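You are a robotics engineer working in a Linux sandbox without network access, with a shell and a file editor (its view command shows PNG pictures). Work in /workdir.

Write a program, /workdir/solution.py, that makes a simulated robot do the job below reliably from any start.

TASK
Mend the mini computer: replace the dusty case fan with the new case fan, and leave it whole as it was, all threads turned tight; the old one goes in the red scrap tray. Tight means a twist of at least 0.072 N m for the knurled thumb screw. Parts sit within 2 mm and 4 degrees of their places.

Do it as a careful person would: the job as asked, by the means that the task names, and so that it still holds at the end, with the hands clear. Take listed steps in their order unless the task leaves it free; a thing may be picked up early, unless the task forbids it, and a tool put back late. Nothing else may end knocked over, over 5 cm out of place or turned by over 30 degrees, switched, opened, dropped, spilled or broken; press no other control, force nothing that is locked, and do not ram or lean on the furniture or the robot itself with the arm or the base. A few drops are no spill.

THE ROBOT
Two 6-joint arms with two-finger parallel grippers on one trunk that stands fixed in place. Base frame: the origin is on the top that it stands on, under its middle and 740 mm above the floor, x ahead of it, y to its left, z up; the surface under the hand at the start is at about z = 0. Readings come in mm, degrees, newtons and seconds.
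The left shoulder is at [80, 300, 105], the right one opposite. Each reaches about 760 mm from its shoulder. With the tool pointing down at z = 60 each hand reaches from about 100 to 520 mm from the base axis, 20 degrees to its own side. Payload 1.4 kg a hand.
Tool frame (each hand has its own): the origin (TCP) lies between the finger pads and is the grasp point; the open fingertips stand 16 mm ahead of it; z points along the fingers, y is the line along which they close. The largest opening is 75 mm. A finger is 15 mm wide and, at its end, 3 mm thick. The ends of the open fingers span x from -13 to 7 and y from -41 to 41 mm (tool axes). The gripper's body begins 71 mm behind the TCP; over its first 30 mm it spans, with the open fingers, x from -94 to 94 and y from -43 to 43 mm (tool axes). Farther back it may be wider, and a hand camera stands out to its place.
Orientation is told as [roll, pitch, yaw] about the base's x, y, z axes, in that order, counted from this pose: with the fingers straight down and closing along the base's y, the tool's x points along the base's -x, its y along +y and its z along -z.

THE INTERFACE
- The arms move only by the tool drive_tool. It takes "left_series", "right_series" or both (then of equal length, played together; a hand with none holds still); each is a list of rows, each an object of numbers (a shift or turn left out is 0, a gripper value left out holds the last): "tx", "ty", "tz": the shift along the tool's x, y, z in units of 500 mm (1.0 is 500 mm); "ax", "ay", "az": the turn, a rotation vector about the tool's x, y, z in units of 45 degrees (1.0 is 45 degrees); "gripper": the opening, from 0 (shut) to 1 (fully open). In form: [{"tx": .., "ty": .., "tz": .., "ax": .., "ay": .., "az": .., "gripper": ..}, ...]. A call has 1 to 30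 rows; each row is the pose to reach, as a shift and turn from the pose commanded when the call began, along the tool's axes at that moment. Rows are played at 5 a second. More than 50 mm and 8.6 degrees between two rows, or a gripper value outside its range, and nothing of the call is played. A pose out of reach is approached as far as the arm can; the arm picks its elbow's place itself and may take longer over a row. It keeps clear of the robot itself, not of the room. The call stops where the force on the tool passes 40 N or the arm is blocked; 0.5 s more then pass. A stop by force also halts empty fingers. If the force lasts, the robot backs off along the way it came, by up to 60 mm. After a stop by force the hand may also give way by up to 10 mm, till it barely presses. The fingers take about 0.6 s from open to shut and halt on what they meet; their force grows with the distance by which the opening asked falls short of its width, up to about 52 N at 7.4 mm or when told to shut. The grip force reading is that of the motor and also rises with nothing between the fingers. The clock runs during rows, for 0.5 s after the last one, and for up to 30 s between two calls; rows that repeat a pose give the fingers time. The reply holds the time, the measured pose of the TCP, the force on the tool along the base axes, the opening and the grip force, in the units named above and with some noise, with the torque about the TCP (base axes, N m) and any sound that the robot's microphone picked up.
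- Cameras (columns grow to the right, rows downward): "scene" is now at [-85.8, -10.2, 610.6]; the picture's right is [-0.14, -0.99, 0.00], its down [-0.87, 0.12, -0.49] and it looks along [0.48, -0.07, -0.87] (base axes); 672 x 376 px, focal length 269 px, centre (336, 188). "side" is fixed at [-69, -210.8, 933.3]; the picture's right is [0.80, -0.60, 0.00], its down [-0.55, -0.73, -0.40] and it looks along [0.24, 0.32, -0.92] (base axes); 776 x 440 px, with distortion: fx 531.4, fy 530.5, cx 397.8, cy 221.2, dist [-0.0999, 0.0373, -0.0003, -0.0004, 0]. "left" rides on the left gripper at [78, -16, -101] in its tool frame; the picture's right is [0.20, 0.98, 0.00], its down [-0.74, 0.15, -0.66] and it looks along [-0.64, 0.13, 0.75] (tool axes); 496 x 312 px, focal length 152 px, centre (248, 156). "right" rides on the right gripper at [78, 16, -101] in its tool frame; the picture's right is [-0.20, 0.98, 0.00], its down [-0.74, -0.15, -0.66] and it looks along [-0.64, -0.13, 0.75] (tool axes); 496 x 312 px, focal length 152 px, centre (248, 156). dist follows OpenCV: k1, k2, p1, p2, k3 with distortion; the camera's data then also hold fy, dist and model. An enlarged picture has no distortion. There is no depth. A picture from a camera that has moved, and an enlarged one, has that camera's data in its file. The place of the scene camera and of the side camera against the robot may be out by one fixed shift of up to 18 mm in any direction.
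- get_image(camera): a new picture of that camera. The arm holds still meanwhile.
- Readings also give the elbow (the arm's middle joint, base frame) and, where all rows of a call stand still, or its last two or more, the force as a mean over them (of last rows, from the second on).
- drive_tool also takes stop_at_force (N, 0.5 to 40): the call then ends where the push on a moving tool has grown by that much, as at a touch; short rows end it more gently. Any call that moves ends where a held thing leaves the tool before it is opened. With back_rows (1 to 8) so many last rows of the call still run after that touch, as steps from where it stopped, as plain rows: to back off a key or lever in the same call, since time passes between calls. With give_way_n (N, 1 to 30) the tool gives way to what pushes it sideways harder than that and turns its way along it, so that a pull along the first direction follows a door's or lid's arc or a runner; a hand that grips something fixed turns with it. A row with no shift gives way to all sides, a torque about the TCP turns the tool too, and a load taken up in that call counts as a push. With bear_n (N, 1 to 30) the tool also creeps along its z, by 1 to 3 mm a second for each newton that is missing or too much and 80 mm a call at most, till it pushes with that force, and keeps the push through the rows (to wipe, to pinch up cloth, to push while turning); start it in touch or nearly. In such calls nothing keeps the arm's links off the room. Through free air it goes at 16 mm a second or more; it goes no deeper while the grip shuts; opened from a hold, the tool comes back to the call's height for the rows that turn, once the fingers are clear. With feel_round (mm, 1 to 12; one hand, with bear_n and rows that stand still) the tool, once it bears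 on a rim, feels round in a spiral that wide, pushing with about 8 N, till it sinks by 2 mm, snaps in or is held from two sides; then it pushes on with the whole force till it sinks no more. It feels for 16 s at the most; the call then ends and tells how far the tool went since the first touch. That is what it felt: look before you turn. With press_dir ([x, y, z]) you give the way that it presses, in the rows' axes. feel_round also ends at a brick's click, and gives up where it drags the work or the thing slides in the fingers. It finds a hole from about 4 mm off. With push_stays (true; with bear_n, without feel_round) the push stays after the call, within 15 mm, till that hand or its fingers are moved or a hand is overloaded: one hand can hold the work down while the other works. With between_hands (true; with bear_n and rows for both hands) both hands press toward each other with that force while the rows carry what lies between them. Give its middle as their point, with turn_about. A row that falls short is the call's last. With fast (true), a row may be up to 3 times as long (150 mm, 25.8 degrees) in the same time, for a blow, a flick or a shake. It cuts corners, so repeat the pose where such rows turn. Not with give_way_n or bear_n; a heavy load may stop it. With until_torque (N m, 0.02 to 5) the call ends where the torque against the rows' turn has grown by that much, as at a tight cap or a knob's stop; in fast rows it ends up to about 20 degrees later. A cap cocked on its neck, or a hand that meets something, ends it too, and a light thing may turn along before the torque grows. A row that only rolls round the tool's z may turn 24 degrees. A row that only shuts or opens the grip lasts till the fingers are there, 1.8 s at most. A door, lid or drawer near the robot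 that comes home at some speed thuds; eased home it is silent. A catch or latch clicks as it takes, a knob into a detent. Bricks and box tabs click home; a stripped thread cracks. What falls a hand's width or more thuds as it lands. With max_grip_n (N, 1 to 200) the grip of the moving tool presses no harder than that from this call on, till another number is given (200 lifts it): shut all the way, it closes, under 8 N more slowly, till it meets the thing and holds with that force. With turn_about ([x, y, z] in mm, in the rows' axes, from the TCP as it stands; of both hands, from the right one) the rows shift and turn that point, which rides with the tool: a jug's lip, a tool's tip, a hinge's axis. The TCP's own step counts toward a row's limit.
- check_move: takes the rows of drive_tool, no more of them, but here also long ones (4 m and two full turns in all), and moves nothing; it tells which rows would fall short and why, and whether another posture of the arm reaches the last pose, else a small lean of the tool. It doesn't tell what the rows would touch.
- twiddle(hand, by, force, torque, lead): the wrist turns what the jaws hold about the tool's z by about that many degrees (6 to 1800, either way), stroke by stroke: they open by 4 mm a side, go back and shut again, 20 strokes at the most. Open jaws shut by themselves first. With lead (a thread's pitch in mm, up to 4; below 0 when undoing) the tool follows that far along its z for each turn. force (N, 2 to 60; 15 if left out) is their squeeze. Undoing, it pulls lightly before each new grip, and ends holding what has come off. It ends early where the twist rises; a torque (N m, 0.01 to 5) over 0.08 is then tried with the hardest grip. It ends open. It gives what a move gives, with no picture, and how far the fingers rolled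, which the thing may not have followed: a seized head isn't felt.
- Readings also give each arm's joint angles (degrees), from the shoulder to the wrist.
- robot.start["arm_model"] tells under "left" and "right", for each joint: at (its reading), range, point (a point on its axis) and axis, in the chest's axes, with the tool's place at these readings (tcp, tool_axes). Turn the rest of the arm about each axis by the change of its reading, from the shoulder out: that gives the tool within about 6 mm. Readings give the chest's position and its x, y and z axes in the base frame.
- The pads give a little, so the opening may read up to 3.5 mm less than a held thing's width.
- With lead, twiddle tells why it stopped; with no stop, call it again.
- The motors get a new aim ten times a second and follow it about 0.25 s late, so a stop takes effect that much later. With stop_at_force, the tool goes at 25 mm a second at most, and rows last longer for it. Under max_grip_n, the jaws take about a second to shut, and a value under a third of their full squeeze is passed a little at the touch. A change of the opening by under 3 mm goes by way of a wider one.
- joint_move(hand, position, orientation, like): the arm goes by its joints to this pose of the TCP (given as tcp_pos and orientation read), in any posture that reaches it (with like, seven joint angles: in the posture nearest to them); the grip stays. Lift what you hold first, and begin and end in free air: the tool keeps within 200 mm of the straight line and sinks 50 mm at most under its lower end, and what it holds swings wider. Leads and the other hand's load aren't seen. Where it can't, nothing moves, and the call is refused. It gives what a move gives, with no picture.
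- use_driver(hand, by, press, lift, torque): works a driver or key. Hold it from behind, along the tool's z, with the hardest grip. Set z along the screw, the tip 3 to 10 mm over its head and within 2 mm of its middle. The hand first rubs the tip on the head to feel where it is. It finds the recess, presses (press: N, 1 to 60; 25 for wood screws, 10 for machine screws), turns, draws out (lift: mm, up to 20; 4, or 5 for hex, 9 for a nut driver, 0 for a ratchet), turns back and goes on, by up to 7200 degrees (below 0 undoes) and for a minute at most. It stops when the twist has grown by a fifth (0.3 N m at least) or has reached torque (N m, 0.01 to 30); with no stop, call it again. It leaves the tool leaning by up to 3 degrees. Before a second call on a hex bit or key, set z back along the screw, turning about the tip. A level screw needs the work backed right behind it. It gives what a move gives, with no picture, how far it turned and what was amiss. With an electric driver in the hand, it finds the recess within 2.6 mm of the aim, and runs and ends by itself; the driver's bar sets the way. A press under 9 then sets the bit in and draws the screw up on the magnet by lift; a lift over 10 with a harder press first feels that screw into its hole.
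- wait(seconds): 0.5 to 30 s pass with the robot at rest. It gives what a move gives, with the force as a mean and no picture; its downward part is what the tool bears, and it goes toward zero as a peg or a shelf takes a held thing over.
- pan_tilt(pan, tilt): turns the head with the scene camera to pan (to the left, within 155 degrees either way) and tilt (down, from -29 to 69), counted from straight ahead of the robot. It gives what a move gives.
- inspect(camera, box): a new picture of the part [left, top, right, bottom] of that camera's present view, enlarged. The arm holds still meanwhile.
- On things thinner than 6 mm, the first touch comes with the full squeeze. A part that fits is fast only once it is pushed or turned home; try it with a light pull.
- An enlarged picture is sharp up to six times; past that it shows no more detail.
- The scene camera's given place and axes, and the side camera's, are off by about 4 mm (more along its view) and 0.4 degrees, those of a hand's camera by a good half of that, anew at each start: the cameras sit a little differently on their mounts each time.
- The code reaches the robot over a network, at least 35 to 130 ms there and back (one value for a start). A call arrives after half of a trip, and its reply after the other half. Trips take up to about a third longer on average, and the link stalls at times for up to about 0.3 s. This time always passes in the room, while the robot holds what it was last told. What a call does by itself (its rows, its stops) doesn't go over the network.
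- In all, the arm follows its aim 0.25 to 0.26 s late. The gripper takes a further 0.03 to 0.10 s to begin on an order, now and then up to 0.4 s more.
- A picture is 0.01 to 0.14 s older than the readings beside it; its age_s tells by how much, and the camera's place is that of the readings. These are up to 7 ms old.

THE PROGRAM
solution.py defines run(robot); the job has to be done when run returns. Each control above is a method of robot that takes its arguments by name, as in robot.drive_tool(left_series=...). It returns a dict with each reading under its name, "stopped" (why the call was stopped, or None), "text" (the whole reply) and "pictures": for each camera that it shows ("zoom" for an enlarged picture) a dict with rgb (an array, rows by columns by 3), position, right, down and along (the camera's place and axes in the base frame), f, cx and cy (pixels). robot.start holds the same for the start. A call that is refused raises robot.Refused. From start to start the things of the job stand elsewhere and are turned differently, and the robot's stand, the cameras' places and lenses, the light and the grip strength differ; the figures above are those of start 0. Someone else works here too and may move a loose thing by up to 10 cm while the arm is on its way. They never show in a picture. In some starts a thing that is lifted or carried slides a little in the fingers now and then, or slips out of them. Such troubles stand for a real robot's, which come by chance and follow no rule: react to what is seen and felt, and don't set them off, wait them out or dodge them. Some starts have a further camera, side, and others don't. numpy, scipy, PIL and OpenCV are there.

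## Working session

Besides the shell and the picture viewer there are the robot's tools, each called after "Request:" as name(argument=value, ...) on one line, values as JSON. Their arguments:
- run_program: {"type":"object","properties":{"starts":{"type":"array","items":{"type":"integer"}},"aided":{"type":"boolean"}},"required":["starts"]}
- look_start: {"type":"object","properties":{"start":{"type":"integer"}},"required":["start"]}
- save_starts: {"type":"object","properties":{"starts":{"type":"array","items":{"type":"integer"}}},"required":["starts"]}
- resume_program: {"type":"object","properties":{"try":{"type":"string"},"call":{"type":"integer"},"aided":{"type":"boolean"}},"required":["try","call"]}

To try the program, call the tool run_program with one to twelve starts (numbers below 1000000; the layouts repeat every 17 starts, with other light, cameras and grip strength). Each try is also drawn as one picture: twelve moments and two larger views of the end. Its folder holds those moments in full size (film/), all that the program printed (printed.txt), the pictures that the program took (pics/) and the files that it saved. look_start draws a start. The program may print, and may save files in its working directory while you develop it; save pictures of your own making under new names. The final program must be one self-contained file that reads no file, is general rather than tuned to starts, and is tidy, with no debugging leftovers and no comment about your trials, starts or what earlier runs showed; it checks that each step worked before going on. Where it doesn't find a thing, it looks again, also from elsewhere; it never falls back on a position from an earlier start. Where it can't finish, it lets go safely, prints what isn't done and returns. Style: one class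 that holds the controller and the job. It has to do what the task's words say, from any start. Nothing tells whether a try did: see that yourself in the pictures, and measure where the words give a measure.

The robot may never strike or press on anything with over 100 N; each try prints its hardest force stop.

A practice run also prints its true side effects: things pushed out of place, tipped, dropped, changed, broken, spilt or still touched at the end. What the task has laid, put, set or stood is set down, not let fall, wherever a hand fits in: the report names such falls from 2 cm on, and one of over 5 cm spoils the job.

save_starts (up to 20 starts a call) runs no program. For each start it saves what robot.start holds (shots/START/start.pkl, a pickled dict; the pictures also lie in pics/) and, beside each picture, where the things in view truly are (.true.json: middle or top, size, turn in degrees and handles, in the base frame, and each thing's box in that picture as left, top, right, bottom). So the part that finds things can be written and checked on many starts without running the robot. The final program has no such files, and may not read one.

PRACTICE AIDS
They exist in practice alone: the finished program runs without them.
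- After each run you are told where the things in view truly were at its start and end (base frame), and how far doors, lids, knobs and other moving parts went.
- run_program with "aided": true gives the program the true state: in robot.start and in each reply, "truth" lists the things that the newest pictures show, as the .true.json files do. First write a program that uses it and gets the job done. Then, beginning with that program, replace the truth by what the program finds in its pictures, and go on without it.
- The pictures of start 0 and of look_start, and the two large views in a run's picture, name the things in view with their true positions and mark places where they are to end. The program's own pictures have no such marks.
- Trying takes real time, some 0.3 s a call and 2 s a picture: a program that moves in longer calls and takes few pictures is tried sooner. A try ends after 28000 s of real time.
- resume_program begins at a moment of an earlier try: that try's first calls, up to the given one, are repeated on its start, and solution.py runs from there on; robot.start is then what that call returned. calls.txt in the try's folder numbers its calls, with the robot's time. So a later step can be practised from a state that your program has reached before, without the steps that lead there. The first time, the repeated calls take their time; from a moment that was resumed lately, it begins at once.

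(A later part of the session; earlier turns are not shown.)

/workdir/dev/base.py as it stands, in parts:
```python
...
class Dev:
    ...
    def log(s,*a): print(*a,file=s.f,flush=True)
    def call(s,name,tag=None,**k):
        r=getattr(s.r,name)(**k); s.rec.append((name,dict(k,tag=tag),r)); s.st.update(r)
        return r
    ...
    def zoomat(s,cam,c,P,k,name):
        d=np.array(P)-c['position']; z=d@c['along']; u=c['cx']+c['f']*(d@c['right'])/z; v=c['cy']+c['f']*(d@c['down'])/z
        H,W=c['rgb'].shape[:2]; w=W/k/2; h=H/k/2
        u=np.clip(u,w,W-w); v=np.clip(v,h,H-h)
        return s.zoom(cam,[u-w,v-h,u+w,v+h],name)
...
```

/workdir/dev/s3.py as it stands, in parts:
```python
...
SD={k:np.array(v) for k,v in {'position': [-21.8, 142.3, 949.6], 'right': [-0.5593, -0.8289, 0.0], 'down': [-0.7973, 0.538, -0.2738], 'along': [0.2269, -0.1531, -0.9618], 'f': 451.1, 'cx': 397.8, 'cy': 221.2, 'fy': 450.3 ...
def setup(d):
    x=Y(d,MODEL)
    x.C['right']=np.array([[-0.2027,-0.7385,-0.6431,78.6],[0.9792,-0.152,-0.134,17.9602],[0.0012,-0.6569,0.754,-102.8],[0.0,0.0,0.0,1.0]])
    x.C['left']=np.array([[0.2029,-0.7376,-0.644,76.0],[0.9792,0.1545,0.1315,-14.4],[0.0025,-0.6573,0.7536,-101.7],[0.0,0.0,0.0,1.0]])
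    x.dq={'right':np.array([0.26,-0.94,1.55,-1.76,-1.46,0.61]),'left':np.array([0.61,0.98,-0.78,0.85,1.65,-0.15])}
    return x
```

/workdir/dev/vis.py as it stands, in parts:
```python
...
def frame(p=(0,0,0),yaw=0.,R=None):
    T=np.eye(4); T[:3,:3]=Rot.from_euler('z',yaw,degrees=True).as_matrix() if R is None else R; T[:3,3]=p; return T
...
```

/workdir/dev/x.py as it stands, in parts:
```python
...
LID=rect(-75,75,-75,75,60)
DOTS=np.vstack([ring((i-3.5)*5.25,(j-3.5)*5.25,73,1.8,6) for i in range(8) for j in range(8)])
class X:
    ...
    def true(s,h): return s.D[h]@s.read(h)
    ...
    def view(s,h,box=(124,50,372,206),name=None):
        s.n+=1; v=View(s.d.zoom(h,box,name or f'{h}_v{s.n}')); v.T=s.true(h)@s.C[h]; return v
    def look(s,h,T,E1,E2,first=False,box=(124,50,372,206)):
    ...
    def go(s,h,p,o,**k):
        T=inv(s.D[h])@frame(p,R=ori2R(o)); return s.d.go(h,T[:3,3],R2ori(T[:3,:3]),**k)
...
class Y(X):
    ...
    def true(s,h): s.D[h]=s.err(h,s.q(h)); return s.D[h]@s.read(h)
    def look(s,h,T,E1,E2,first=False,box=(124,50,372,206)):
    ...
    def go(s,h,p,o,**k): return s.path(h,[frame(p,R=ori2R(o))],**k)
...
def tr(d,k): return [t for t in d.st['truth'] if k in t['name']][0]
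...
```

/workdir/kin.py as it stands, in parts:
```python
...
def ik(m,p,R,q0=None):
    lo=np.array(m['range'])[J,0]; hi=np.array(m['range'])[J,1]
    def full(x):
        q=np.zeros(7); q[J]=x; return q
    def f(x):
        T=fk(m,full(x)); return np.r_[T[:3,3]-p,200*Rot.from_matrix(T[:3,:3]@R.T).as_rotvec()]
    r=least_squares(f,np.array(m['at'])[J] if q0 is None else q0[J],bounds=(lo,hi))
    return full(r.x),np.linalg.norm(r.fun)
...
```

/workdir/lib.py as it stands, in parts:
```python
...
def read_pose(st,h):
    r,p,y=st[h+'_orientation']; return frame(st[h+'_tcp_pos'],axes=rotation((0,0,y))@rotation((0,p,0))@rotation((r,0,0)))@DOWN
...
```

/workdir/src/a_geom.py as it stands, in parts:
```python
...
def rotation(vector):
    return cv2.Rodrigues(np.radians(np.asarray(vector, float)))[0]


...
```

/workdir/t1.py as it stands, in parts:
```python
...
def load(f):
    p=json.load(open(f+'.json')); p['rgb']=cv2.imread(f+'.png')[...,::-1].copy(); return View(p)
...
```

```bash
cd /workdir && ls runs/011_start3 runs/010_start3 runs/009_start3 | head -100; cat mont.py; cat kin.py; python3 -c "
import pickle
s=pickle.load(open('shots/3/start.pkl','rb'))
print(s['arm_model']); print(s.keys())
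"; cat shots/3/pics/*scene*.true.json | python3 -c "
import json,sys
for t in json.load(sys.stdin): print(t)
" | cut -c1-300
```

```text
runs/009_start3:
calls.txt
film
film.png
g0.png
g1.png
g2.png
g3.png
in0.png
in1.png
in2.png
in3.png
in_d.png
in_s.png
log.txt
pics
printed.txt
rec.pkl
right_v1.png
right_v2.png
right_v3.png
right_v4.png
s0.png
s1.png
s2.png
s3.png
s4.png
solution.py

runs/010_start3:
A_d.png
A_s.png
A_w0.png
A_w1.png
A_z0.png
A_z1.png
bridge_d.png
bridge_g.png
bridge_gw.png
bridge_h.png
bridge_hs.png
bridge_hw.png
bridge_p.png
bridge_s.png
calls.txt
duct_g.png
duct_gw.png
duct_h.png
duct_hs.png
duct_hw.png
film
film.png
log.txt
pics
printed.txt
rec.pkl
right_v1.png
right_v14.png
right_v15.png
right_v16.png
right_v17.png
right_v2.png
right_v3.png
right_v4.png
solution.py

runs/011_start3:
B_d.png
B_s.png
B_w0.png
B_w1.png
B_z0.png
B_z1.png
C_d.png
C_s.png
C_w0.png
C_w1.png
C_w2.png
C_w3.png
C_z0.png
C_z1.png
C_z2.png
C_z3.png
calls.txt
duct_p.png
fan_g.png
fan_gw.png
fan_h.png
fan_hs.png
fan_hw.png
fan_p.png
fan_s.png
film
film.png
log.txt
pics
printed.txt
rec.pkl
right_v6.png
right_v7.png
import sys,cv2,numpy as np
# usage: mont.py out cols files...
out=sys.argv[1]; cols=int(sys.argv[2]); fs=sys.argv[3:]
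import os
if os.path.exists(out): os.remove(out)
fs=[f for f in fs if os.path.exists(f)]
ims=[cv2.imread(f) for f in fs]
h=max(i.shape[0] for i in ims); w=max(i.shape[1] for i in ims)
rows=(len(ims)+cols-1)//cols
g=np.zeros((rows*h,cols*w,3),np.uint8)
for k,(i,f) in enumerate(zip(ims,fs)):
    i=i.copy(); cv2.putText(i,f.split('/')[-1][:-4],(3,14),0,0.45,(0,255,255),1)
    g[k//cols*h:k//cols*h+i.shape[0],k%cols*w:k%cols*w+i.shape[1]]=i
cv2.imwrite(out,g)
import numpy as np, pickle
from scipy.spatial.transform import Rotation as Rot
from scipy.optimize import least_squares
DOWN=np.diag([-1.,1,-1])
def ori2R(o): return Rot.from_euler('xyz',o,degrees=True).as_matrix()@DOWN
def R2ori(R): return Rot.from_matrix(R@DOWN).as_euler('xyz',degrees=True)
def fk(m,q,chest=(0,0,105),frames=False):
    T=np.eye(4); out=[]
    for i in range(7):
        a=np.array(m['axis'][i],float)
        if not a.any(): continue
        a/=np.linalg.norm(a); p=np.array(m['point'][i])
        out.append((T[:3,:3]@p+T[:3,3]+chest,T[:3,:3]@a))
        R=Rot.from_rotvec(a*np.radians(q[i]-m['at'][i])).as_matrix()
        S=np.eye(4); S[:3,:3]=R; S[:3,3]=p-R@p
        T=T@S
    P=np.eye(4); P[:3,:3]=np.array(m['tool_axes']).T; P[:3,3]=m['tcp']
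    T=T@P; T[:3,3]+=chest
    return (T,out) if frames else T
J=[0,1,3,4,5,6]
def ik(m,p,R,q0=None):
    lo=np.array(m['range'])[J,0]; hi=np.array(m['range'])[J,1]
    def full(x):
        q=np.zeros(7); q[J]=x; return q
    def f(x):
        T=fk(m,full(x)); return np.r_[T[:3,3]-p,200*Rot.from_matrix(T[:3,:3]@R.T).as_rotvec()]
    r=least_squares(f,np.array(m['at'])[J] if q0 is None else q0[J],bounds=(lo,hi))
    return full(r.x),np.linalg.norm(r.fun)
if __name__=='__main__':
    np.set_printoptions(precision=1,suppress=True)
    d=pickle.load(open('shots/0/start.pkl','rb')); m=d['arm_model']['right']
    for z in (15,40,80,130,180,220):
        for r in (80,120,160,200,300,400,430,450,470,490,510):
            q,e=ik(m,np.array([60+r,-300,z]),DOWN); print(z,r,q,round(e,1))
{'left': {'at': [0.26, 24.8, 0.0, 72.95, 81.81, 89.38, 0.68], 'range': [[-148.0, 173.0], [-88.0, 118.0], [0.0, 0.0], [2.0, 175.0], [-88.0, 88.0], [2.0, 178.0], [-118.0, 118.0]], 'point': [[60.0, 300.0, -40.9], [80.0, 299.9, 0.0], [80.0, 299.9, 0.0], [190.7, 299.4, 239.7], [441.6, 298.3, 266.1], [481.6, 298.1, 192.4], [442.4, 297.9, 156.8]], 'axis': [[0.0, 0.0, -1.0], [0.0045, 1.0, 0.0], [0.0, 0.0, 0.0], [0.0045, 1.0, 0.0], [0.0045, 1.0, 0.0], [1.0, -0.0045, 0.0077], [-0.0077, 0.0109, 0.9999]], 'slides': [False, False, False, False, False, False, False], 'tcp': [399.4, 296.2, 25.5], 'tool_axes': [[-0.9999, -0.0074, -0.0076], [-0.0073, 0.9999, -0.011], [0.0077, -0.0109, -0.9999]]}, 'right': {'at': [0.22, 24.85, 0.0, 72.87, 81.9, 89.62, 0.7], 'range': [[-148.0, 173.0], [-88.0, 118.0], [0.0, 0.0], [2.0, 175.0], [-88.0, 88.0], [2.0, 178.0], [-118.0, 118.0]], 'point': [[60.0, -300.0, -40.9], [80.0, -299.9, 0.0], [80.0, -299.9, 0.0], [190.9, -299.5, 239.6], [441.8, -298.5, 266.1], [481.8, -298.4, 192.4], [442.5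, -298.3, 156.9]], 'axis': [[0.0, 0.0, 1.0], [-0.0038, 1.0, 0.0], [0.0, 0.0, 0.0], [-0.0038, 1.0, 0.0], [-0.0038, 1.0, 0.0], [-1.0, -0.0038, -0.0066], [0.0065, 0.0067, -1.0]], 'slides': [False, False, False, False, False, False, False], 'tcp': [399.3, -297.1, 25.6], 'tool_axes': [[-0.9999, 0.0084, -0.0065], [0.0083, 0.9999, 0.0068], [0.0065, 0.0067, -1.0]]}}
dict_keys(['stopped', 'text', 'clock', 'left_tcp_pos', 'left_orientation', 'left_force', 'left_wrist_torque', 'left_opening', 'left_grip_force', 'left_joint angles', 'left_elbow', 'right_tcp_pos', 'right_orientation', 'right_force', 'right_wrist_torque', 'right_opening', 'right_grip_force', 'right_joint angles', 'right_elbow', 'chest position', 'chest axes', 'head pan, tilt', 'pictures', 'arm_model'])
time_s
things
```

View /workdir/start0/pics/000_scene.png

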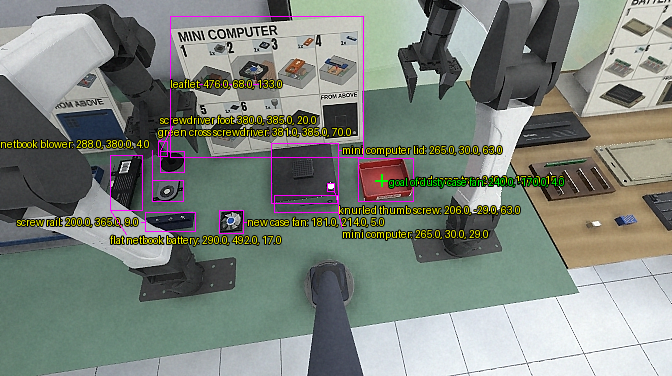

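```bash
cd /workdir && python3 mont.py pics/m.png 3 runs/009_start3/in0.png runs/009_start3/g3.png runs/010_start3/bridge_g.png runs/010_start3/bridge_h.png runs/010_start3/bridge_p.png runs/010_start3/A_z0.png runs/010_start3/duct_h.png runs/011_start3/B_z0.png runs/011_start3/fan_h.png runs/011_start3/C_z0.png runs/011_start3/C_w2.png runs/011_start3/fan_p.png
```

```text
(no output)
```

View /workdir/pics/m.png

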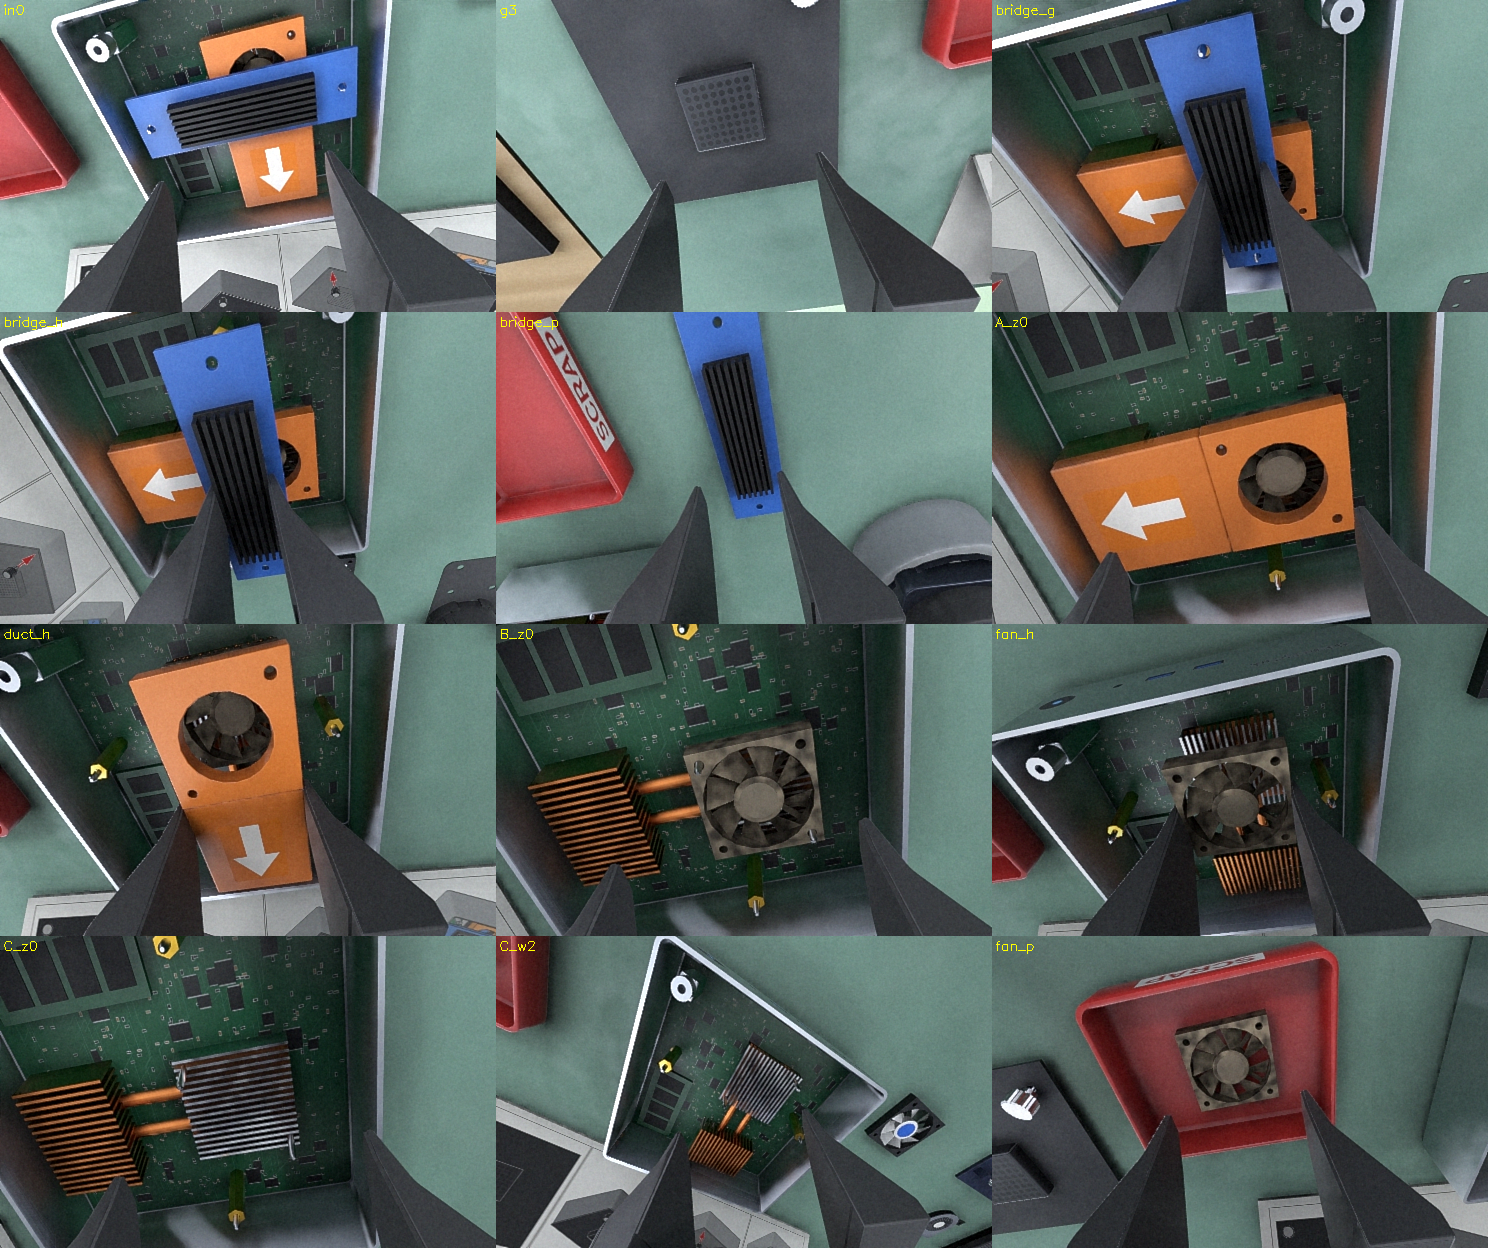

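```bash
cd /workdir && cat dev/s3.py | cut -c1-400; cat dev/e6.py; python3 -c "
import pickle
rec=pickle.load(open('runs/008_start3/rec.pkl','rb'))
st={}
for n,k,r in rec: st.update(r)
for t in st['truth']: print(t)
print(rec[-1][2]['text'])
"; tail -12 runs/008_start3/log.txt | cut -c1-250; tail -5 runs/008_start3/calls.txt; cat runs/008_start3/printed.txt | tail
```

```text
MODEL={'left': {'at': [0.26, 24.8, 0.0, 72.95, 81.81, 89.38, 0.68], 'range': [[-148.0, 173.0], [-88.0, 118.0], [0.0, 0.0], [2.0, 175.0], [-88.0, 88.0], [2.0, 178.0], [-118.0, 118.0]], 'point': [[60.0, 300.0, -40.9], [80.0, 299.9, 0.0], [80.0, 299.9, 0.0], [190.7, 299.4, 239.7], [441.6, 298.3, 266.1], [481.6, 298.1, 192.4], [442.4, 297.9, 156.8]], 'axis': [[0.0, 0.0, -1.0], [0.0045, 1.0, 0.0], [0.0
SC={k:np.array(v) for k,v in {'position': [-80.5, 1.2, 615.1], 'right': [0.0143, -0.9999, 0.0], 'down': [-0.8449, -0.0121, -0.5348], 'along': [0.5348, 0.0076, -0.845], 'f': 261.1, 'cx': 336.0, 'cy': 188.0, 'age_s': 0.017}.items()}; SC['rgb']=np.zeros((376,672,3))
SD={k:np.array(v) for k,v in {'position': [-21.8, 142.3, 949.6], 'right': [-0.5593, -0.8289, 0.0], 'down': [-0.7973, 0.538, -0.2738], 'along': [0.2269, -0.1531, -0.9618], 'f': 451.1, 'cx': 397.8, 'cy': 221.2, 'fy': 450.3, 'dist': [-0.0999, 0.0373, -0.0003, -0.0004, 0.0], 'model': 'radial', 'age_s': 0.035}.items()}; SD['rgb']=np.zeros((440,776,3))
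def setup(d):
    x=Y(d,MODEL)
    x.C['right']=np.array([[-0.2027,-0.7385,-0.6431,78.6],[0.9792,-0.152,-0.134,17.9602],[0.0012,-0.6569,0.754,-102.8],[0.0,0.0,0.0,1.0]])
    x.C['left']=np.array([[0.2029,-0.7376,-0.644,76.0],[0.9792,0.1545,0.1315,-14.4],[0.0025,-0.6573,0.7536,-101.7],[0.0,0.0,0.0,1.0]])
    x.dq={'right':np.array([0.26,-0.94,1.55,-1.76,-1.46,0.61]),'left':np.array([0.61,0.98,-0.78,0.85,1.65,-0.15])}
    return x
def tr(d,k): return [t for t in d.st['truth'] if k in t['name']][0]
def main(d):
    d.log([k for k in d.st if not k.startswith(('left','right'))])
    x=setup(d); h='right'; T=frame((263.5,31,0),-1); E3=np.vstack([LID,DOTS])
    z=80.5; S=[204,-27.7]
    x.look(h,T,LID,E3)
    for i in range(26):
        x.go(h,S+[z],[0,0,-20],show=False)
        x.go(h,S+[z],[0,0,-20],show=False)
        d.call('drive_tool',right_series=[{'gripper':0}]*2,max_grip_n=25)
        x.go(h,S+[z+.3],[0,0,130],show=False)
        d.zoomat('side',SD,[206,-29,70],6,f's{i+1}'); a=tr(d,'thumb'); o=d.st[h+'_opening']; F=d.st[h+'_force']
        d.call('drive_tool',right_series=[{'gripper':28/75}]*2)
        x.view(h,[207,110,290,162],f'z{i}'); t=tr(d,'thumb'); d.log(len(d.rec)-1,i,o,F,x.true(h)[:3,3],a['centre'],a['tilt'],'|',t['centre'],t['yaw'],t['tilt'],t['foot_top_z'],tr(d,'lid')['centre'])
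        S=t['centre'][:2]; z=t['foot_top_z'][1]+4
{'name': 'new case fan', 'centre': [208.0, 189.0, 5.0], 'size': [50.0, 50.0, 10.0], 'yaw': 86.0, 'tilt': 0, 'foot_top_z': [0.0, 10.0]}
{'name': 'mini computer lid', 'centre': [264.0, 30.0, 63.0], 'size': [150.0, 150.0, 21.0], 'yaw': -89.0, 'tilt': 0, 'foot_top_z': [52.0, 73.0]}
{'name': 'knurled thumb screw', 'centre': [207.0, -30.0, 67.0], 'size': [17.0, 17.0, 26.0], 'yaw': 64.0, 'tilt': 0, 'foot_top_z': [54.0, 80.0]}
{'name': 'scrap', 'top': [240.0, -170.0, 4.0], 'size': [114.0, 94.0], 'yaw': -90.0}
{'name': 'green cross screwdriver', 'centre': [381.0, 385.0, 70.0], 'size': [21.0, 21.0, 128.0], 'yaw': -90.0, 'tilt': 1, 'foot_top_z': [6.0, 134.0]}
{'name': 'mini computer', 'centre': [265.0, 30.0, 29.0], 'size': [150.0, 150.0, 58.0], 'yaw': -89.0, 'tilt': 0, 'foot_top_z': [0.0, 58.0]}
{'name': 'screwdriver foot', 'centre': [380.0, 385.0, 20.0], 'size': [60.0, 60.0, 39.0], 'yaw': -90.0, 'tilt': 0, 'foot_top_z': [0.0, 39.0]}
{'name': 'red scrap tray', 'centre': [240.0, -170.0, 15.0], 'size': [120.0, 100.0, 30.0], 'yaw': -90.0, 'tilt': 0, 'foot_top_z': [0.0, 30.0]}
{'name': 'netbook blower', 'centre': [288.0, 380.0, 4.0], 'size': [72.0, 56.0, 8.0], 'yaw': -90.0, 'tilt': 0, 'foot_top_z': [0.0, 8.0]}
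{'name': 'screw rail', 'centre': [200.0, 365.0, 9.0], 'size': [116.0, 40.0, 18.0], 'yaw': -90.0, 'tilt': 0, 'foot_top_z': [0.0, 18.0]}
{'name': 'flat netbook battery', 'centre': [290.0, 492.0, 17.0], 'size': [228.0, 66.0, 10.0], 'yaw': 0.0, 'tilt': 0, 'foot_top_z': [12.0, 22.0]}
{'name': 'battery rest', 'centre': [290.0, 485.0, 6.0], 'size': [132.0, 40.0, 12.0], 'yaw': 0.0, 'tilt': 0, 'foot_top_z': [0.0, 12.0]}
{'name': 'leaflet', 'centre': [485.0, 26.0, 133.0], 'size': [420.0, 193.0, 265.0], 'yaw': -94.0, 'tilt': 0, 'foot_top_z': [0.0, 265.0]}
{'name': 'leaflet', 'centre': [539.0, 700.0, 133.0], 'size': [420.0, 193.0, 265.0], 'yaw': -90.0, 'tilt': 0, 'foot_top_z': [0.0, 265.0]}
{'name': 'blue netbook', 'centre': [285.0, 700.0, 13.0], 'size': [280.0, 190.0, 22.0], 'yaw': -90.0, 'tilt': 0, 'foot_top_z': [2.0, 24.0]}
5.98 times; it has an f, cx and cy of its own
106 14 15.4 [1.4, 5.7, 4.9] [205.77 -31.37  85.31] [207.0, -30.0, 67.0] 2 | [206.0, -30.0, 67.0] -152.0 0 [54.0, 80.0] [264.0, 30.0, 63.0]
113 15 15.7 [2.5, 5.1, 4.5] [205.26 -30.88  85.31] [206.0, -30.0, 67.0] 2 | [206.0, -30.0, 67.0] -2.0 0 [54.0, 80.0] [264.0, 30.0, 63.0]
120 16 15.7 [2.2, 3.7, 1.5] [205.45 -31.29  85.46] [207.0, -30.0, 67.0] 1 | [207.0, -30.0, 67.0] 146.0 0 [54.0, 80.0] [264.0, 30.0, 63.0]
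127 17 15.4 [0.3, 4.0, 5.3] [206.56 -31.2   84.94] [207.0, -30.0, 67.0] 1 | [207.0, -30.0, 67.0] -62.0 0 [54.0, 80.0] [264.0, 30.0, 63.0]
134 18 15.7 [0.7, 4.6, 3.1] [204.96 -30.34  84.29] [207.0, -30.0, 67.0] 1 | [207.0, -30.0, 67.0] 92.0 0 [54.0, 80.0] [264.0, 30.0, 63.0]
141 19 15.7 [0.9, 4.4, 4.2] [205.24 -30.18  84.9 ] [207.0, -30.0, 67.0] 1 | [207.0, -30.0, 67.0] -116.0 0 [54.0, 80.0] [264.0, 30.0, 63.0]
148 20 15.7 [1.0, 4.1, 5.8] [205.15 -30.22  85.38] [207.0, -30.0, 67.0] 1 | [207.0, -30.0, 67.0] 36.0 0 [54.0, 80.0] [264.0, 30.0, 63.0]
155 21 15.4 [1.7, 5.4, 1.3] [205.37 -30.12  84.8 ] [207.0, -30.0, 67.0] 1 | [207.0, -30.0, 67.0] -172.0 0 [54.0, 80.0] [264.0, 30.0, 63.0]
162 22 15.7 [2.0, 4.8, 0.3] [204.54 -29.52  84.5 ] [207.0, -30.0, 67.0] 1 | [207.0, -30.0, 67.0] -30.0 0 [54.0, 80.0] [264.0, 30.0, 63.0]
169 23 15.4 [1.4, 4.3, 2.7] [205.55 -30.54  84.85] [207.0, -30.0, 67.0] 1 | [207.0, -30.0, 67.0] 120.0 0 [54.0, 80.0] [264.0, 30.0, 63.0]
176 24 15.7 [1.3, 4.2, 2.0] [204.55 -29.64  84.87] [207.0, -30.0, 67.0] 1 | [207.0, -30.0, 67.0] -88.0 0 [54.0, 80.0] [264.0, 30.0, 63.0]
183 25 15.7 [1.9, 4.8, 1.7] [205.24 -30.22  84.58] [207.0, -30.0, 67.0] 1 | [207.0, -30.0, 67.0] 64.0 0 [54.0, 80.0] [264.0, 30.0, 63.0]
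260 458.7 s drive_tool
261 463.2 s drive_tool
262 463.3 s inspect
263 464.8 s drive_tool
264 464.9 s inspect
```

```bash
cd /workdir && cat > dev/e10.py <<'E'
def main(d):
    x=setup(d); h='right'; T=frame((264,30,0),1); E3=np.vstack([LID,DOTS])
    d.call('drive_tool',right_series=[{'gripper':28/75}]*2)
    x.look(h,T,LID,E3)
    t=tr(d,'thumb'); S=t['centre'][:2]; z=t['foot_top_z'][1]+4
    for i in range(22):
        x.go(h,S+[z],[0,0,130],show=False)
        x.go(h,S+[z],[0,0,130],show=False)
        d.call('drive_tool',right_series=[{'gripper':0}]*2,max_grip_n=12)
        tq=[d.st[h+'_wrist_torque'][2]]
        x.go(h,S+[z-.5],[0,0,-20],show=False); tq.append(d.st[h+'_wrist_torque'][2])
        d.zoomat('side',SD,[206,-29,70],6,f's{i+1}'); a=tr(d,'thumb'); o=d.st[h+'_opening'],d.st[h+'_grip_force']; F=d.st[h+'_force']
        d.call('drive_tool',right_series=[{'gripper':28/75}]*2); tq.append(d.st[h+'_wrist_torque'][2])
        x.view(h,[207,110,290,162],f'z{i}'); t=tr(d,'thumb'); d.log(len(d.rec)-1,i,o,F,tq,x.true(h)[:3,3],a['centre'],a['tilt'],'|',t['centre'],t['yaw'],t['tilt'],t['foot_top_z'],tr(d,'lid')['centre'],tr(d,'lid')['yaw'])
        S=t['centre'][:2]; z=t['foot_top_z'][1]+4
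E
cat dev/base.py dev/vis.py dev/x.py dev/s3.py dev/e10.py > solution.py
```

```text
(no output)
```

Request:
resume_program(try="008_start3", call=152, aided=true)

```text
start 3: the program ran to its end; ended at 551 s after 156 calls; force stops 0; side effects: none; picture: runs/012_start3/film.png
truly, at the start (base frame, mm): new case fan middle [208.0, 189.0, 5.0], turned 86.0 degrees; mini computer lid middle [265.0, 30.0, 63.0], turned -90.0 degrees; knurled thumb screw middle [206.0, -29.0, 63.0], turned -90.0 degrees; scrap top [240.0, -170.0, 4.0], turned -90.0 degrees; green cross screwdriver middle [381.0, 385.0, 70.0], turned -90.0 degrees; screwdriver foot middle [380.0, 385.0, 20.0], turned -90.0 degrees; netbook blower middle [288.0, 380.0, 4.0], turned -90.0 degrees; red scrap tray middle [240.0, -170.0, 15.0], turned -90.0 degrees; screw rail middle [200.0, 365.0, 9.0], turned -90.0 degrees; flat netbook battery middle [290.0, 492.0, 17.0], turned 0.0 degrees; battery rest middle [290.0, 485.0, 6.0], turned 0.0 degrees; leaflet middle [485.0, 26.0, 133.0], turned -94.0 degrees; mini computer middle [265.0, 30.0, 29.0], turned -90.0 degrees; black pack lid middle [345.0, -660.0, 14.0], turned -90.0 degrees; nickel contact plate middle [167.0, -590.0, 15.0], turned -90.0 degrees; green guard board middle [222.0, -650.0, 15.0], turned -90.0 degrees
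truly, at the end (base frame, mm): new case fan middle [208.0, 189.0, 5.0], turned 86.0 degrees; mini computer lid middle [271.0, 24.0, 63.0], turned -84.0 degrees; knurled thumb screw middle [218.0, -40.0, 63.0], turned 144.0 degrees; scrap top [240.0, -170.0, 4.0], turned -90.0 degrees; green cross screwdriver middle [381.0, 385.0, 70.0], turned -90.0 degrees; mini computer middle [271.0, 24.0, 29.0], turned -84.0 degrees; red scrap tray middle [240.0, -170.0, 15.0], turned -90.0 degrees; screwdriver foot middle [380.0, 385.0, 20.0], turned -90.0 degrees; netbook blower middle [288.0, 380.0, 4.0], turned -90.0 degrees; screw rail middle [200.0, 365.0, 9.0], turned -90.0 degrees; flat netbook battery middle [290.0, 492.0, 17.0], turned 0.0 degrees; battery rest middle [290.0, 485.0, 6.0], turned 0.0 degrees; leaflet middle [485.0, 26.0, 133.0], turned -94.0 degrees; leaflet middle [539.0, 700.0, 133.0], turned -90.0 degrees; blue netbook middle [285.0, 700.0, 13.0], turned -90.0 degrees
```

```bash
cd /workdir; ./lg
```

```text
/workdir/runs/012_start3
look 1 498 607 true [205.79 -28.54 84.69] [ 0.79 1.15 130.15]
9 0 (16.1,7.7) [3.7,2.6,4.9] [-0.01,0.03,-0.02] [206.35 -28.19 83.29] [206,-30,67] 0 | [206,-30,67] 38.0 0 [54,80] [265,30,63] -89.0
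16 1 (15.7,11.4) [3,4.7,-0.1] [-0.09,0.06,-0.03] [205.93 -28.21 83.06] [206,-30,67] 0 | [206,-30,67] -111.0 0 [54,80] [265,30,63] -89.0
23 2 (15.7,14.1) [3.2,4.4,0.1] [-0.08,0.06,0] [204.93 -27.94 82.41] [206,-30,66] 0 | [206,-30,66] 101.0 0 [53,79] [265,30,63] -89.0
30 3 (15.7,15.5) [3.9,6.3,-0.5] [-0.03,0.07,-0.02] [208.26 -30.58 80.33] [209,-32,66] 0 | [209,-32,66] -49.0 0 [53,79] [266,28,63] -88.0
37 4 (15.7,15.1) [2.1,6,-0.6] [-0.01,0.05,0.01] [207.81 -30.89 81.21] [209,-33,66] 0 | [209,-33,66] 160.0 0 [53,79] [266,28,63] -88.0
44 5 (15.7,13.7) [2.7,3.9,3.7] [-0.02,0.08,0.02] [209.23 -31.34 82.17] [209,-33,65] 0 | [209,-33,65] 11.0 0 [52,78] [266,28,63] -88.0
51 6 (16.1,14.5) [3,5,-0.4] [-0.07,0.01,-0.01] [207.51 -30.89 80.29] [210,-33,65] 0 | [210,-33,65] -139.0 0 [52,78] [267,28,63] -88.0
58 7 (15.7,15.4) [2.5,5.1,-0.6] [-0.03,0.03,-0.01] [207.91 -30.97 81.68] [210,-33,65] 0 | [210,-33,65] 72.0 0 [52,78] [267,28,63] -88.0
65 8 (15.7,13.7) [2.1,5.4,0] [-0.08,0.07,-0.02] [209.11 -31.17 80.58] [210,-33,65] 0 | [210,-33,65] -76.0 0 [52,78] [267,28,63] -88.0
72 9 (16.1,7.6) [2,5.6,-0.6] [-0.07,0.07,0] [209.12 -31.46 80.66] [210,-34,64] 0 | [210,-34,64] 135.0 0 [51,77] [267,28,63] -88.0
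79 10 (15.7,14.1) [2.2,4.5,0.3] [-0.06,0.05,-0.02] [209.64 -31.47 79.88] [211,-34,64] 0 | [211,-34,64] -14.0 0 [51,77] [267,28,63] -88.0
86 11 (15.7,15.3) [-1.2,-2.3,-3.4] [-0.03,0.03,-0.03] [212.18 -34.51 79.83] [214,-37,64] 0 | [215,-37,64] -163.0 0 [51,77] [269,26,63] -86.0
93 12 (15.7,13.6) [4.1,6.3,0.5] [-0.07,0.07,0.04] [217.2 -37.41 79.62] [217,-39,64] 0 | [217,-39,63] 47.0 0 [50,76] [270,25,63] -85.0
100 13 (15.7,14.0) [2.4,4.5,1.5] [-0.05,0.03,-0.04] [217.01 -37.42 78.95] [217,-40,63] 0 | [217,-40,63] -101.0 0 [50,76] [270,25,63] -85.0
107 14 (16.1,8.6) [3.1,5.2,0.5] [-0.04,0.08,0.01] [217.12 -38.12 79.27] [218,-40,63] 0 | [218,-40,63] 161.0 0 [50,76] [271,24,63] -84.0
114 15 (15.7,13.8) [2.1,4.2,-0.2] [-0.05,0.14,0] [218.03 -38.23 78.27] [218,-40,63] 0 | [218,-40,63] 151.0 0 [50,76] [271,24,63] -84.0
121 16 (16.4,8.8) [2.7,3.9,2] [-0.01,0.1,-0.02] [216.83 -37.84 80.01] [218,-40,63] 0 | [218,-40,63] 150.0 0 [50,76] [271,24,63] -84.0
128 17 (15.7,14.7) [4.1,5.5,0.1] [0,0.11,0.02] [218.12 -37.92 79.07] [218,-40,63] 0 | [218,-40,63] 148.0 0 [50,76] [271,24,63] -84.0
135 18 (16.1,8.7) [1.9,4.3,0.6] [-0.02,0.1,-0.01] [217.32 -37.92 79.66] [218,-40,63] 0 | [218,-40,63] 147.0 0 [50,76] [271,24,63] -84.0
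142 19 (16.1,10.0) [3.2,3.5,2.8] [-0.05,0.12,0.01] [216.9 -37.63 79.07] [218,-40,63] 0 | [218,-40,63] 146.0 0 [50,76] [271,25,63] -84.0
149 20 (16.1,11.4) [2.8,3,0] [-0.04,0.15,0] [217.93 -38.11 79.74] [218,-40,63] 0 | [218,-40,63] 145.0 0 [50,76] [271,25,63] -84.0
156 21 (16.1,12.5) [2.3,3.7,0.9] [-0.07,0.1,0.01] [217.12 -37.83 79.08] [218,-40,63] 0 | [218,-40,63] 144.0 0 [50,76] [271,24,63] -84.0
```

```bash
cd /workdir && cat > dev/e11.py <<'E'
def main(d):
    x=setup(d); h='right'; T=frame((271,24,0),6); E3=np.vstack([LID,DOTS])
    x.look(h,T,LID,E3)
    t=tr(d,'thumb'); S=list(np.array(t['centre'][:2])+[-1,1]); z=t['foot_top_z'][1]+4
    for i,(g,k) in enumerate([(20,{}),(20,dict(until_torque=.08)),(30,dict(until_torque=.1)),(30,{}),(30,{}),(40,{}),(200,{}),(200,{})]):
        x.go(h,S+[z],[0,0,80],show=False)
        x.go(h,S+[z],[0,0,70],show=False); tq=[d.st[h+'_wrist_torque'][2]]
        d.call('drive_tool',right_series=[{'gripper':0}]*2,max_grip_n=g)
        tq.append(d.st[h+'_wrist_torque'][2]); ex=[]
        for y in (55,40,25):
            r=x.go(h,S+[z],[0,0,y],show=False,av=4,**k); tq.append(d.st[h+'_wrist_torque'][2]); ex.append(r['stopped'])
        d.zoomat('side',SD,[206,-29,70],6,f's{i+1}'); a=tr(d,'thumb'); o=d.st[h+'_opening'],d.st[h+'_grip_force']; F=d.st[h+'_force']
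        d.call('drive_tool',right_series=[{'gripper':28/75}]*2); tq.append(d.st[h+'_wrist_torque'][2])
        x.view(h,[207,110,290,162],f'z{i}'); t=tr(d,'thumb'); d.log(len(d.rec)-1,g,o,F,tq,ex,x.true(h)[:3,3],a['yaw'],'|',t['centre'],t['yaw'],t['tilt'],t['foot_top_z'],tr(d,'lid')['centre'],tr(d,'lid')['yaw'])
        S=list(np.array(t['centre'][:2])+[-1,1]); z=t['foot_top_z'][1]+4
E
cat dev/base.py dev/vis.py dev/x.py dev/s3.py dev/e11.py > solution.py
```

```text
(no output)
```

Request:
resume_program(try="012_start3", call=308, aided=true)

```text
start 3: the program ran to its end; ended at 641 s after 73 calls; force stops 0; side effects: none; picture: runs/013_start3/film.png
truly, at the start (base frame, mm): new case fan middle [208.0, 189.0, 5.0], turned 86.0 degrees; mini computer lid middle [265.0, 30.0, 63.0], turned -90.0 degrees; knurled thumb screw middle [206.0, -29.0, 63.0], turned -90.0 degrees; scrap top [240.0, -170.0, 4.0], turned -90.0 degrees; green cross screwdriver middle [381.0, 385.0, 70.0], turned -90.0 degrees; screwdriver foot middle [380.0, 385.0, 20.0], turned -90.0 degrees; netbook blower middle [288.0, 380.0, 4.0], turned -90.0 degrees; red scrap tray middle [240.0, -170.0, 15.0], turned -90.0 degrees; screw rail middle [200.0, 365.0, 9.0], turned -90.0 degrees; flat netbook battery middle [290.0, 492.0, 17.0], turned 0.0 degrees; battery rest middle [290.0, 485.0, 6.0], turned 0.0 degrees; leaflet middle [485.0, 26.0, 133.0], turned -94.0 degrees; mini computer middle [265.0, 30.0, 29.0], turned -90.0 degrees; black pack lid middle [345.0, -660.0, 14.0], turned -90.0 degrees; nickel contact plate middle [167.0, -590.0, 15.0], turned -90.0 degrees; green guard board middle [222.0, -650.0, 15.0], turned -90.0 degrees
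truly, at the end (base frame, mm): new case fan middle [208.0, 189.0, 5.0], turned 86.0 degrees; mini computer lid middle [267.0, 27.0, 63.0], turned -90.0 degrees; knurled thumb screw middle [208.0, -32.0, 63.0], turned 83.0 degrees; scrap top [240.0, -170.0, 4.0], turned -90.0 degrees; green cross screwdriver middle [381.0, 385.0, 70.0], turned -90.0 degrees; mini computer middle [267.0, 27.0, 29.0], turned -90.0 degrees; screwdriver foot middle [380.0, 385.0, 20.0], turned -90.0 degrees; red scrap tray middle [240.0, -170.0, 15.0], turned -90.0 degrees; netbook blower middle [288.0, 380.0, 4.0], turned -90.0 degrees; screw rail middle [200.0, 365.0, 9.0], turned -90.0 degrees; flat netbook battery middle [290.0, 492.0, 17.0], turned 0.0 degrees; battery rest middle [290.0, 485.0, 6.0], turned 0.0 degrees; leaflet middle [485.0, 26.0, 133.0], turned -94.0 degrees; leaflet middle [539.0, 700.0, 133.0], turned -90.0 degrees; blue netbook middle [285.0, 700.0, 13.0], turned -90.0 degrees
```

```bash
cd /workdir; ./lg
```

```text
/workdir/runs/013_start3
look 1 494 609 true [217.81 -40.28 80.89] [ 1.21 0.29 -18.24]
10 20 (15.7,16.5) [3.3,4.2,4.3] [0.08,0.05,0.2,0.13,0.14,-0.01] [None,None,None] [216.77 -40.65 79.14] 142.0 | [218,-40,63] 142.0 0 [50,76] [271,24,63] -84.0
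 [stopped in row 5 (right hand): the torque grew by the amount asked; the commanded pose is now the measured one]
 [stopped in row 3 (right hand): the torque grew by the amount asked; the commanded pose is now the measured one]
 [stopped in row 3 (right hand): the torque grew by the amount asked; the commanded pose is now the measured one]
19 20 (15.7,16.7) [-2.8,-4.3,0] [0.01,0.11,0.01,-0.2,-0.2,-0.06] [stopped in row 5 (right hand): the torque grew by the amount asked; the commanded pose is now the measured one,stopped in row 3 (right hand): the torque grew by the amount asked; the commanded pose is now the measured one,stopped in row 3 (right hand): the torque grew by the amount asked; the commanded pose is now the measured one] [219.74 -38.7 79.34] 141.0 | [218,-40,63] 141.0 0 [50,76] [271,24,63] -85.0
 [stopped in row 3 (right hand): the torque grew by the amount asked; the commanded pose is now the measured one]
 [stopped in row 3 (right hand): the torque grew by the amount asked; the commanded pose is now the measured one]
 [stopped in row 4 (right hand): the torque grew by the amount asked; the commanded pose is now the measured one]
28 30 (15.4,26.5) [-0.4,0.2,0.1] [0.04,0.06,-0.23,-0.18,-0.17,-0.06] [stopped in row 3 (right hand): the torque grew by the amount asked; the commanded pose is now the measured one,stopped in row 3 (right hand): the torque grew by the amount asked; the commanded pose is now the measured one,stopped in row 4 (right hand): the torque grew by the amount asked; the commanded pose is now the measured one] [217.02 -40.04 79.01] 141.0 | [216,-39,63] 141.0 0 [50,76] [270,25,63] -85.0
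37 30 (15.4,27.2) [2.2,6.7,0.1] [0.06,0.11,0.27,0.28,0.26,0.08] [None,None,None] [213.76 -37.95 79.96] 130.0 | [213,-36,63] 129.0 0 [50,76] [268,26,63] -87.0
46 30 (15.4,27.9) [3.5,1.5,1.3] [0.05,0.06,0.27,0.32,0.22,-0.01] [None,None,None] [211.98 -36.03 79.48] 126.0 | [213,-36,63] 126.0 0 [50,76] [268,26,63] -87.0
55 40 (15.4,37.2) [4.3,3,2.9] [0.03,0.05,0.37,0.22,0.39,0.02] [None,None,None] [209.87 -34.43 78.93] 115.0 | [212,-36,63] 115.0 0 [50,76] [268,26,63] -87.0
64 200 (15,57.8) [5,4.6,4] [0.04,0.05,0.56,0.47,0.57,0.04] [None,None,None] [207.8 -35.64 79.93] 89.0 | [211,-35,63] 89.0 0 [50,76] [267,26,63] -88.0
73 200 (15,58.4) [2.8,4.9,0.3] [0,0.14,0.41,0.58,0.58,0.03] [None,None,None] [208.17 -33.06 79.68] 83.0 | [208,-32,63] 83.0 0 [50,76] [267,27,63] -90.0
```

```bash
cd /workdir && cat > t8.py <<'E'
from lib import *
import kin
M=pickle.load(open('shots/3/start.pkl','rb'))['arm_model']['right']
import matplotlib
E
python3 t8.py 2>&1 | tail -1; cat > t8.py <<'E'
from lib import *
import kin,sys
M=pickle.load(open('shots/3/start.pkl','rb'))['arm_model']['right']
rec=pickle.load(open(f'runs/{sys.argv[1]}/rec.pkl','rb')); st=dict(rec[0][2]); h='right'
cmd=read_pose(st,h); qp=None; J=kin.J
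for i,(n,k,r) in enumerate(rec[1:int(sys.argv[2])]):
    q0=np.array(st[h+'_joint angles']); st.update(r)
    if n!='drive_tool' or h+'_series' not in k: continue
    rows=k[h+'_series']
    Ts=[cmd]+[cmd@frame([500*w.get(a,0) for a in ('tx','ty','tz')],axes=rotation([45*w.get(a,0) for a in ('ax','ay','az')])) for w in rows]
    cmd=Ts[-1]; q=np.array(st[h+'_joint angles']); R=read_pose(st,h)
    qr=kin.ik(M,R[:3,3],R[:3,:3],q)[0]; qc=kin.ik(M,cmd[:3,3],cmd[:3,:3],q)[0]
    j=len(Ts)-2
    while j>0 and abs(Ts[j]-cmd).max()<1e-6: j-=1
    qb=kin.ik(M,Ts[j][:3,3],Ts[j][:3,:3],q)[0]
    print(i+1,len(rows),'last',(qc-qb)[J],'lag',(qc-qr)[J],gap(R,cmd)[:3],st['stopped'] or '')
E
python3 t8.py 006_start3 90 | cut -c1-170 | head -50
```

```text
ModuleNotFoundError: No module named 'matplotlib'
3 7 last [ 5.1  -2.65  2.54  0.18  0.05  0.74] lag [-0.18 -0.7   1.08 -0.5   0.29  0.32] [-1.8 -2.4 -1.8] 
4 8 last [ 3.04  4.1  -5.06  0.98  0.04 -0.02] lag [ 0.02 -0.06  0.76 -0.11  0.45  0.42] [-0.49 -2.66 -2.57] 
6 4 last [-0.16 -0.91  2.3  -1.05  0.46 -0.23] lag [ 0.05 -0.31  0.33 -0.66  0.45 -0.24] [ 1.7   0.53 -0.17] 
8 1 last [ 0.04 -0.46 -0.04 -0.84 -0.05 -0.68] lag [-0.02 -0.65  0.39 -0.82  0.29 -0.44] [1.95 0.86 1.19] 
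10 3 last [-0.02  0.1   1.3  -1.48 -0.02 -0.09] lag [ 0.17 -0.01  0.32 -0.94  0.25 -0.36] [ 1.24  2.02 -1.83] 
12 1 last [ 0.22  0.58 -0.15 -0.07 -0.1   0.12] lag [ 0.24  0.09  0.08 -0.44  0.15 -0.3 ] [ 0.16  1.5  -1.08] 
```

```bash
cd /workdir && ls runs/002_start16 runs/003_start16 runs/004_start10 runs/005_start3 | tr '\n' ' '; python3 mont.py pics/m.png 2 runs/002_start16/z_fan.png runs/011_start3/C_s.png runs/011_start3/fan_s.png runs/009_start3/s4.png
```

```text
runs/002_start16: calls.txt film film.png pics printed.txt solution.py z_fan.png z_leaf.png z_leaf1.png z_leaf2.png z_leaf3.png z_leaf4.png z_left.png z_pc.png z_side.png  runs/003_start16: calls.txt d2.png film film.png h1.png h2.png h2z.png h3.png h3z.png log.txt pics printed.txt rec.pkl s1.png s2.png solution.py  runs/004_start10: calls.txt film film.png left_a0.png left_a1.png left_a10.png left_a11.png left_a12.png left_a13.png left_a2.png left_a3.png left_a4.png left_a5.png left_a6.png left_a7.png left_a8.png left_a9.png left_b0.png left_b1.png left_b10.png left_b11.png left_b2.png left_b3.png left_b4.png left_b5.png left_b6.png left_b7.png left_b8.png left_b9.png left_f0.png left_f25.png left_f50.png left_f75.png left_ff0.png left_ff25.png log.txt pics printed.txt rec.pkl right_a0.png right_a1.png right_a10.png right_a11.png right_a12.png right_a13.png right_a2.png right_a3.png right_a4.png right_a5.png right_a6.png right_a7.png right_a8.png right_a9.png right_b0.png right_b1.png right_b10.png right_b11.png right_b2.png right_b3.png right_b4.png right_b5.png right_b6.png right_b7.png right_b8.png right_b9.png right_f0.png right_f25.png right_f50.png right_f75.png right_ff0.png right_ff25.png solution.py  runs/005_start3: calls.txt film film.png left_d0.png left_d1.png left_d2.png left_f15.png left_f30.png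 left_f45.png left_f60.png left_f75.png left_s0.png left_s1.png left_s2.png log.txt pics printed.txt rec.pkl right_d0.png right_d1.png right_d2.png right_f15.png right_f30.png right_f45.png right_f60.png right_f75.png right_s0.png right_s1.png right_s2.png solution.py 
```

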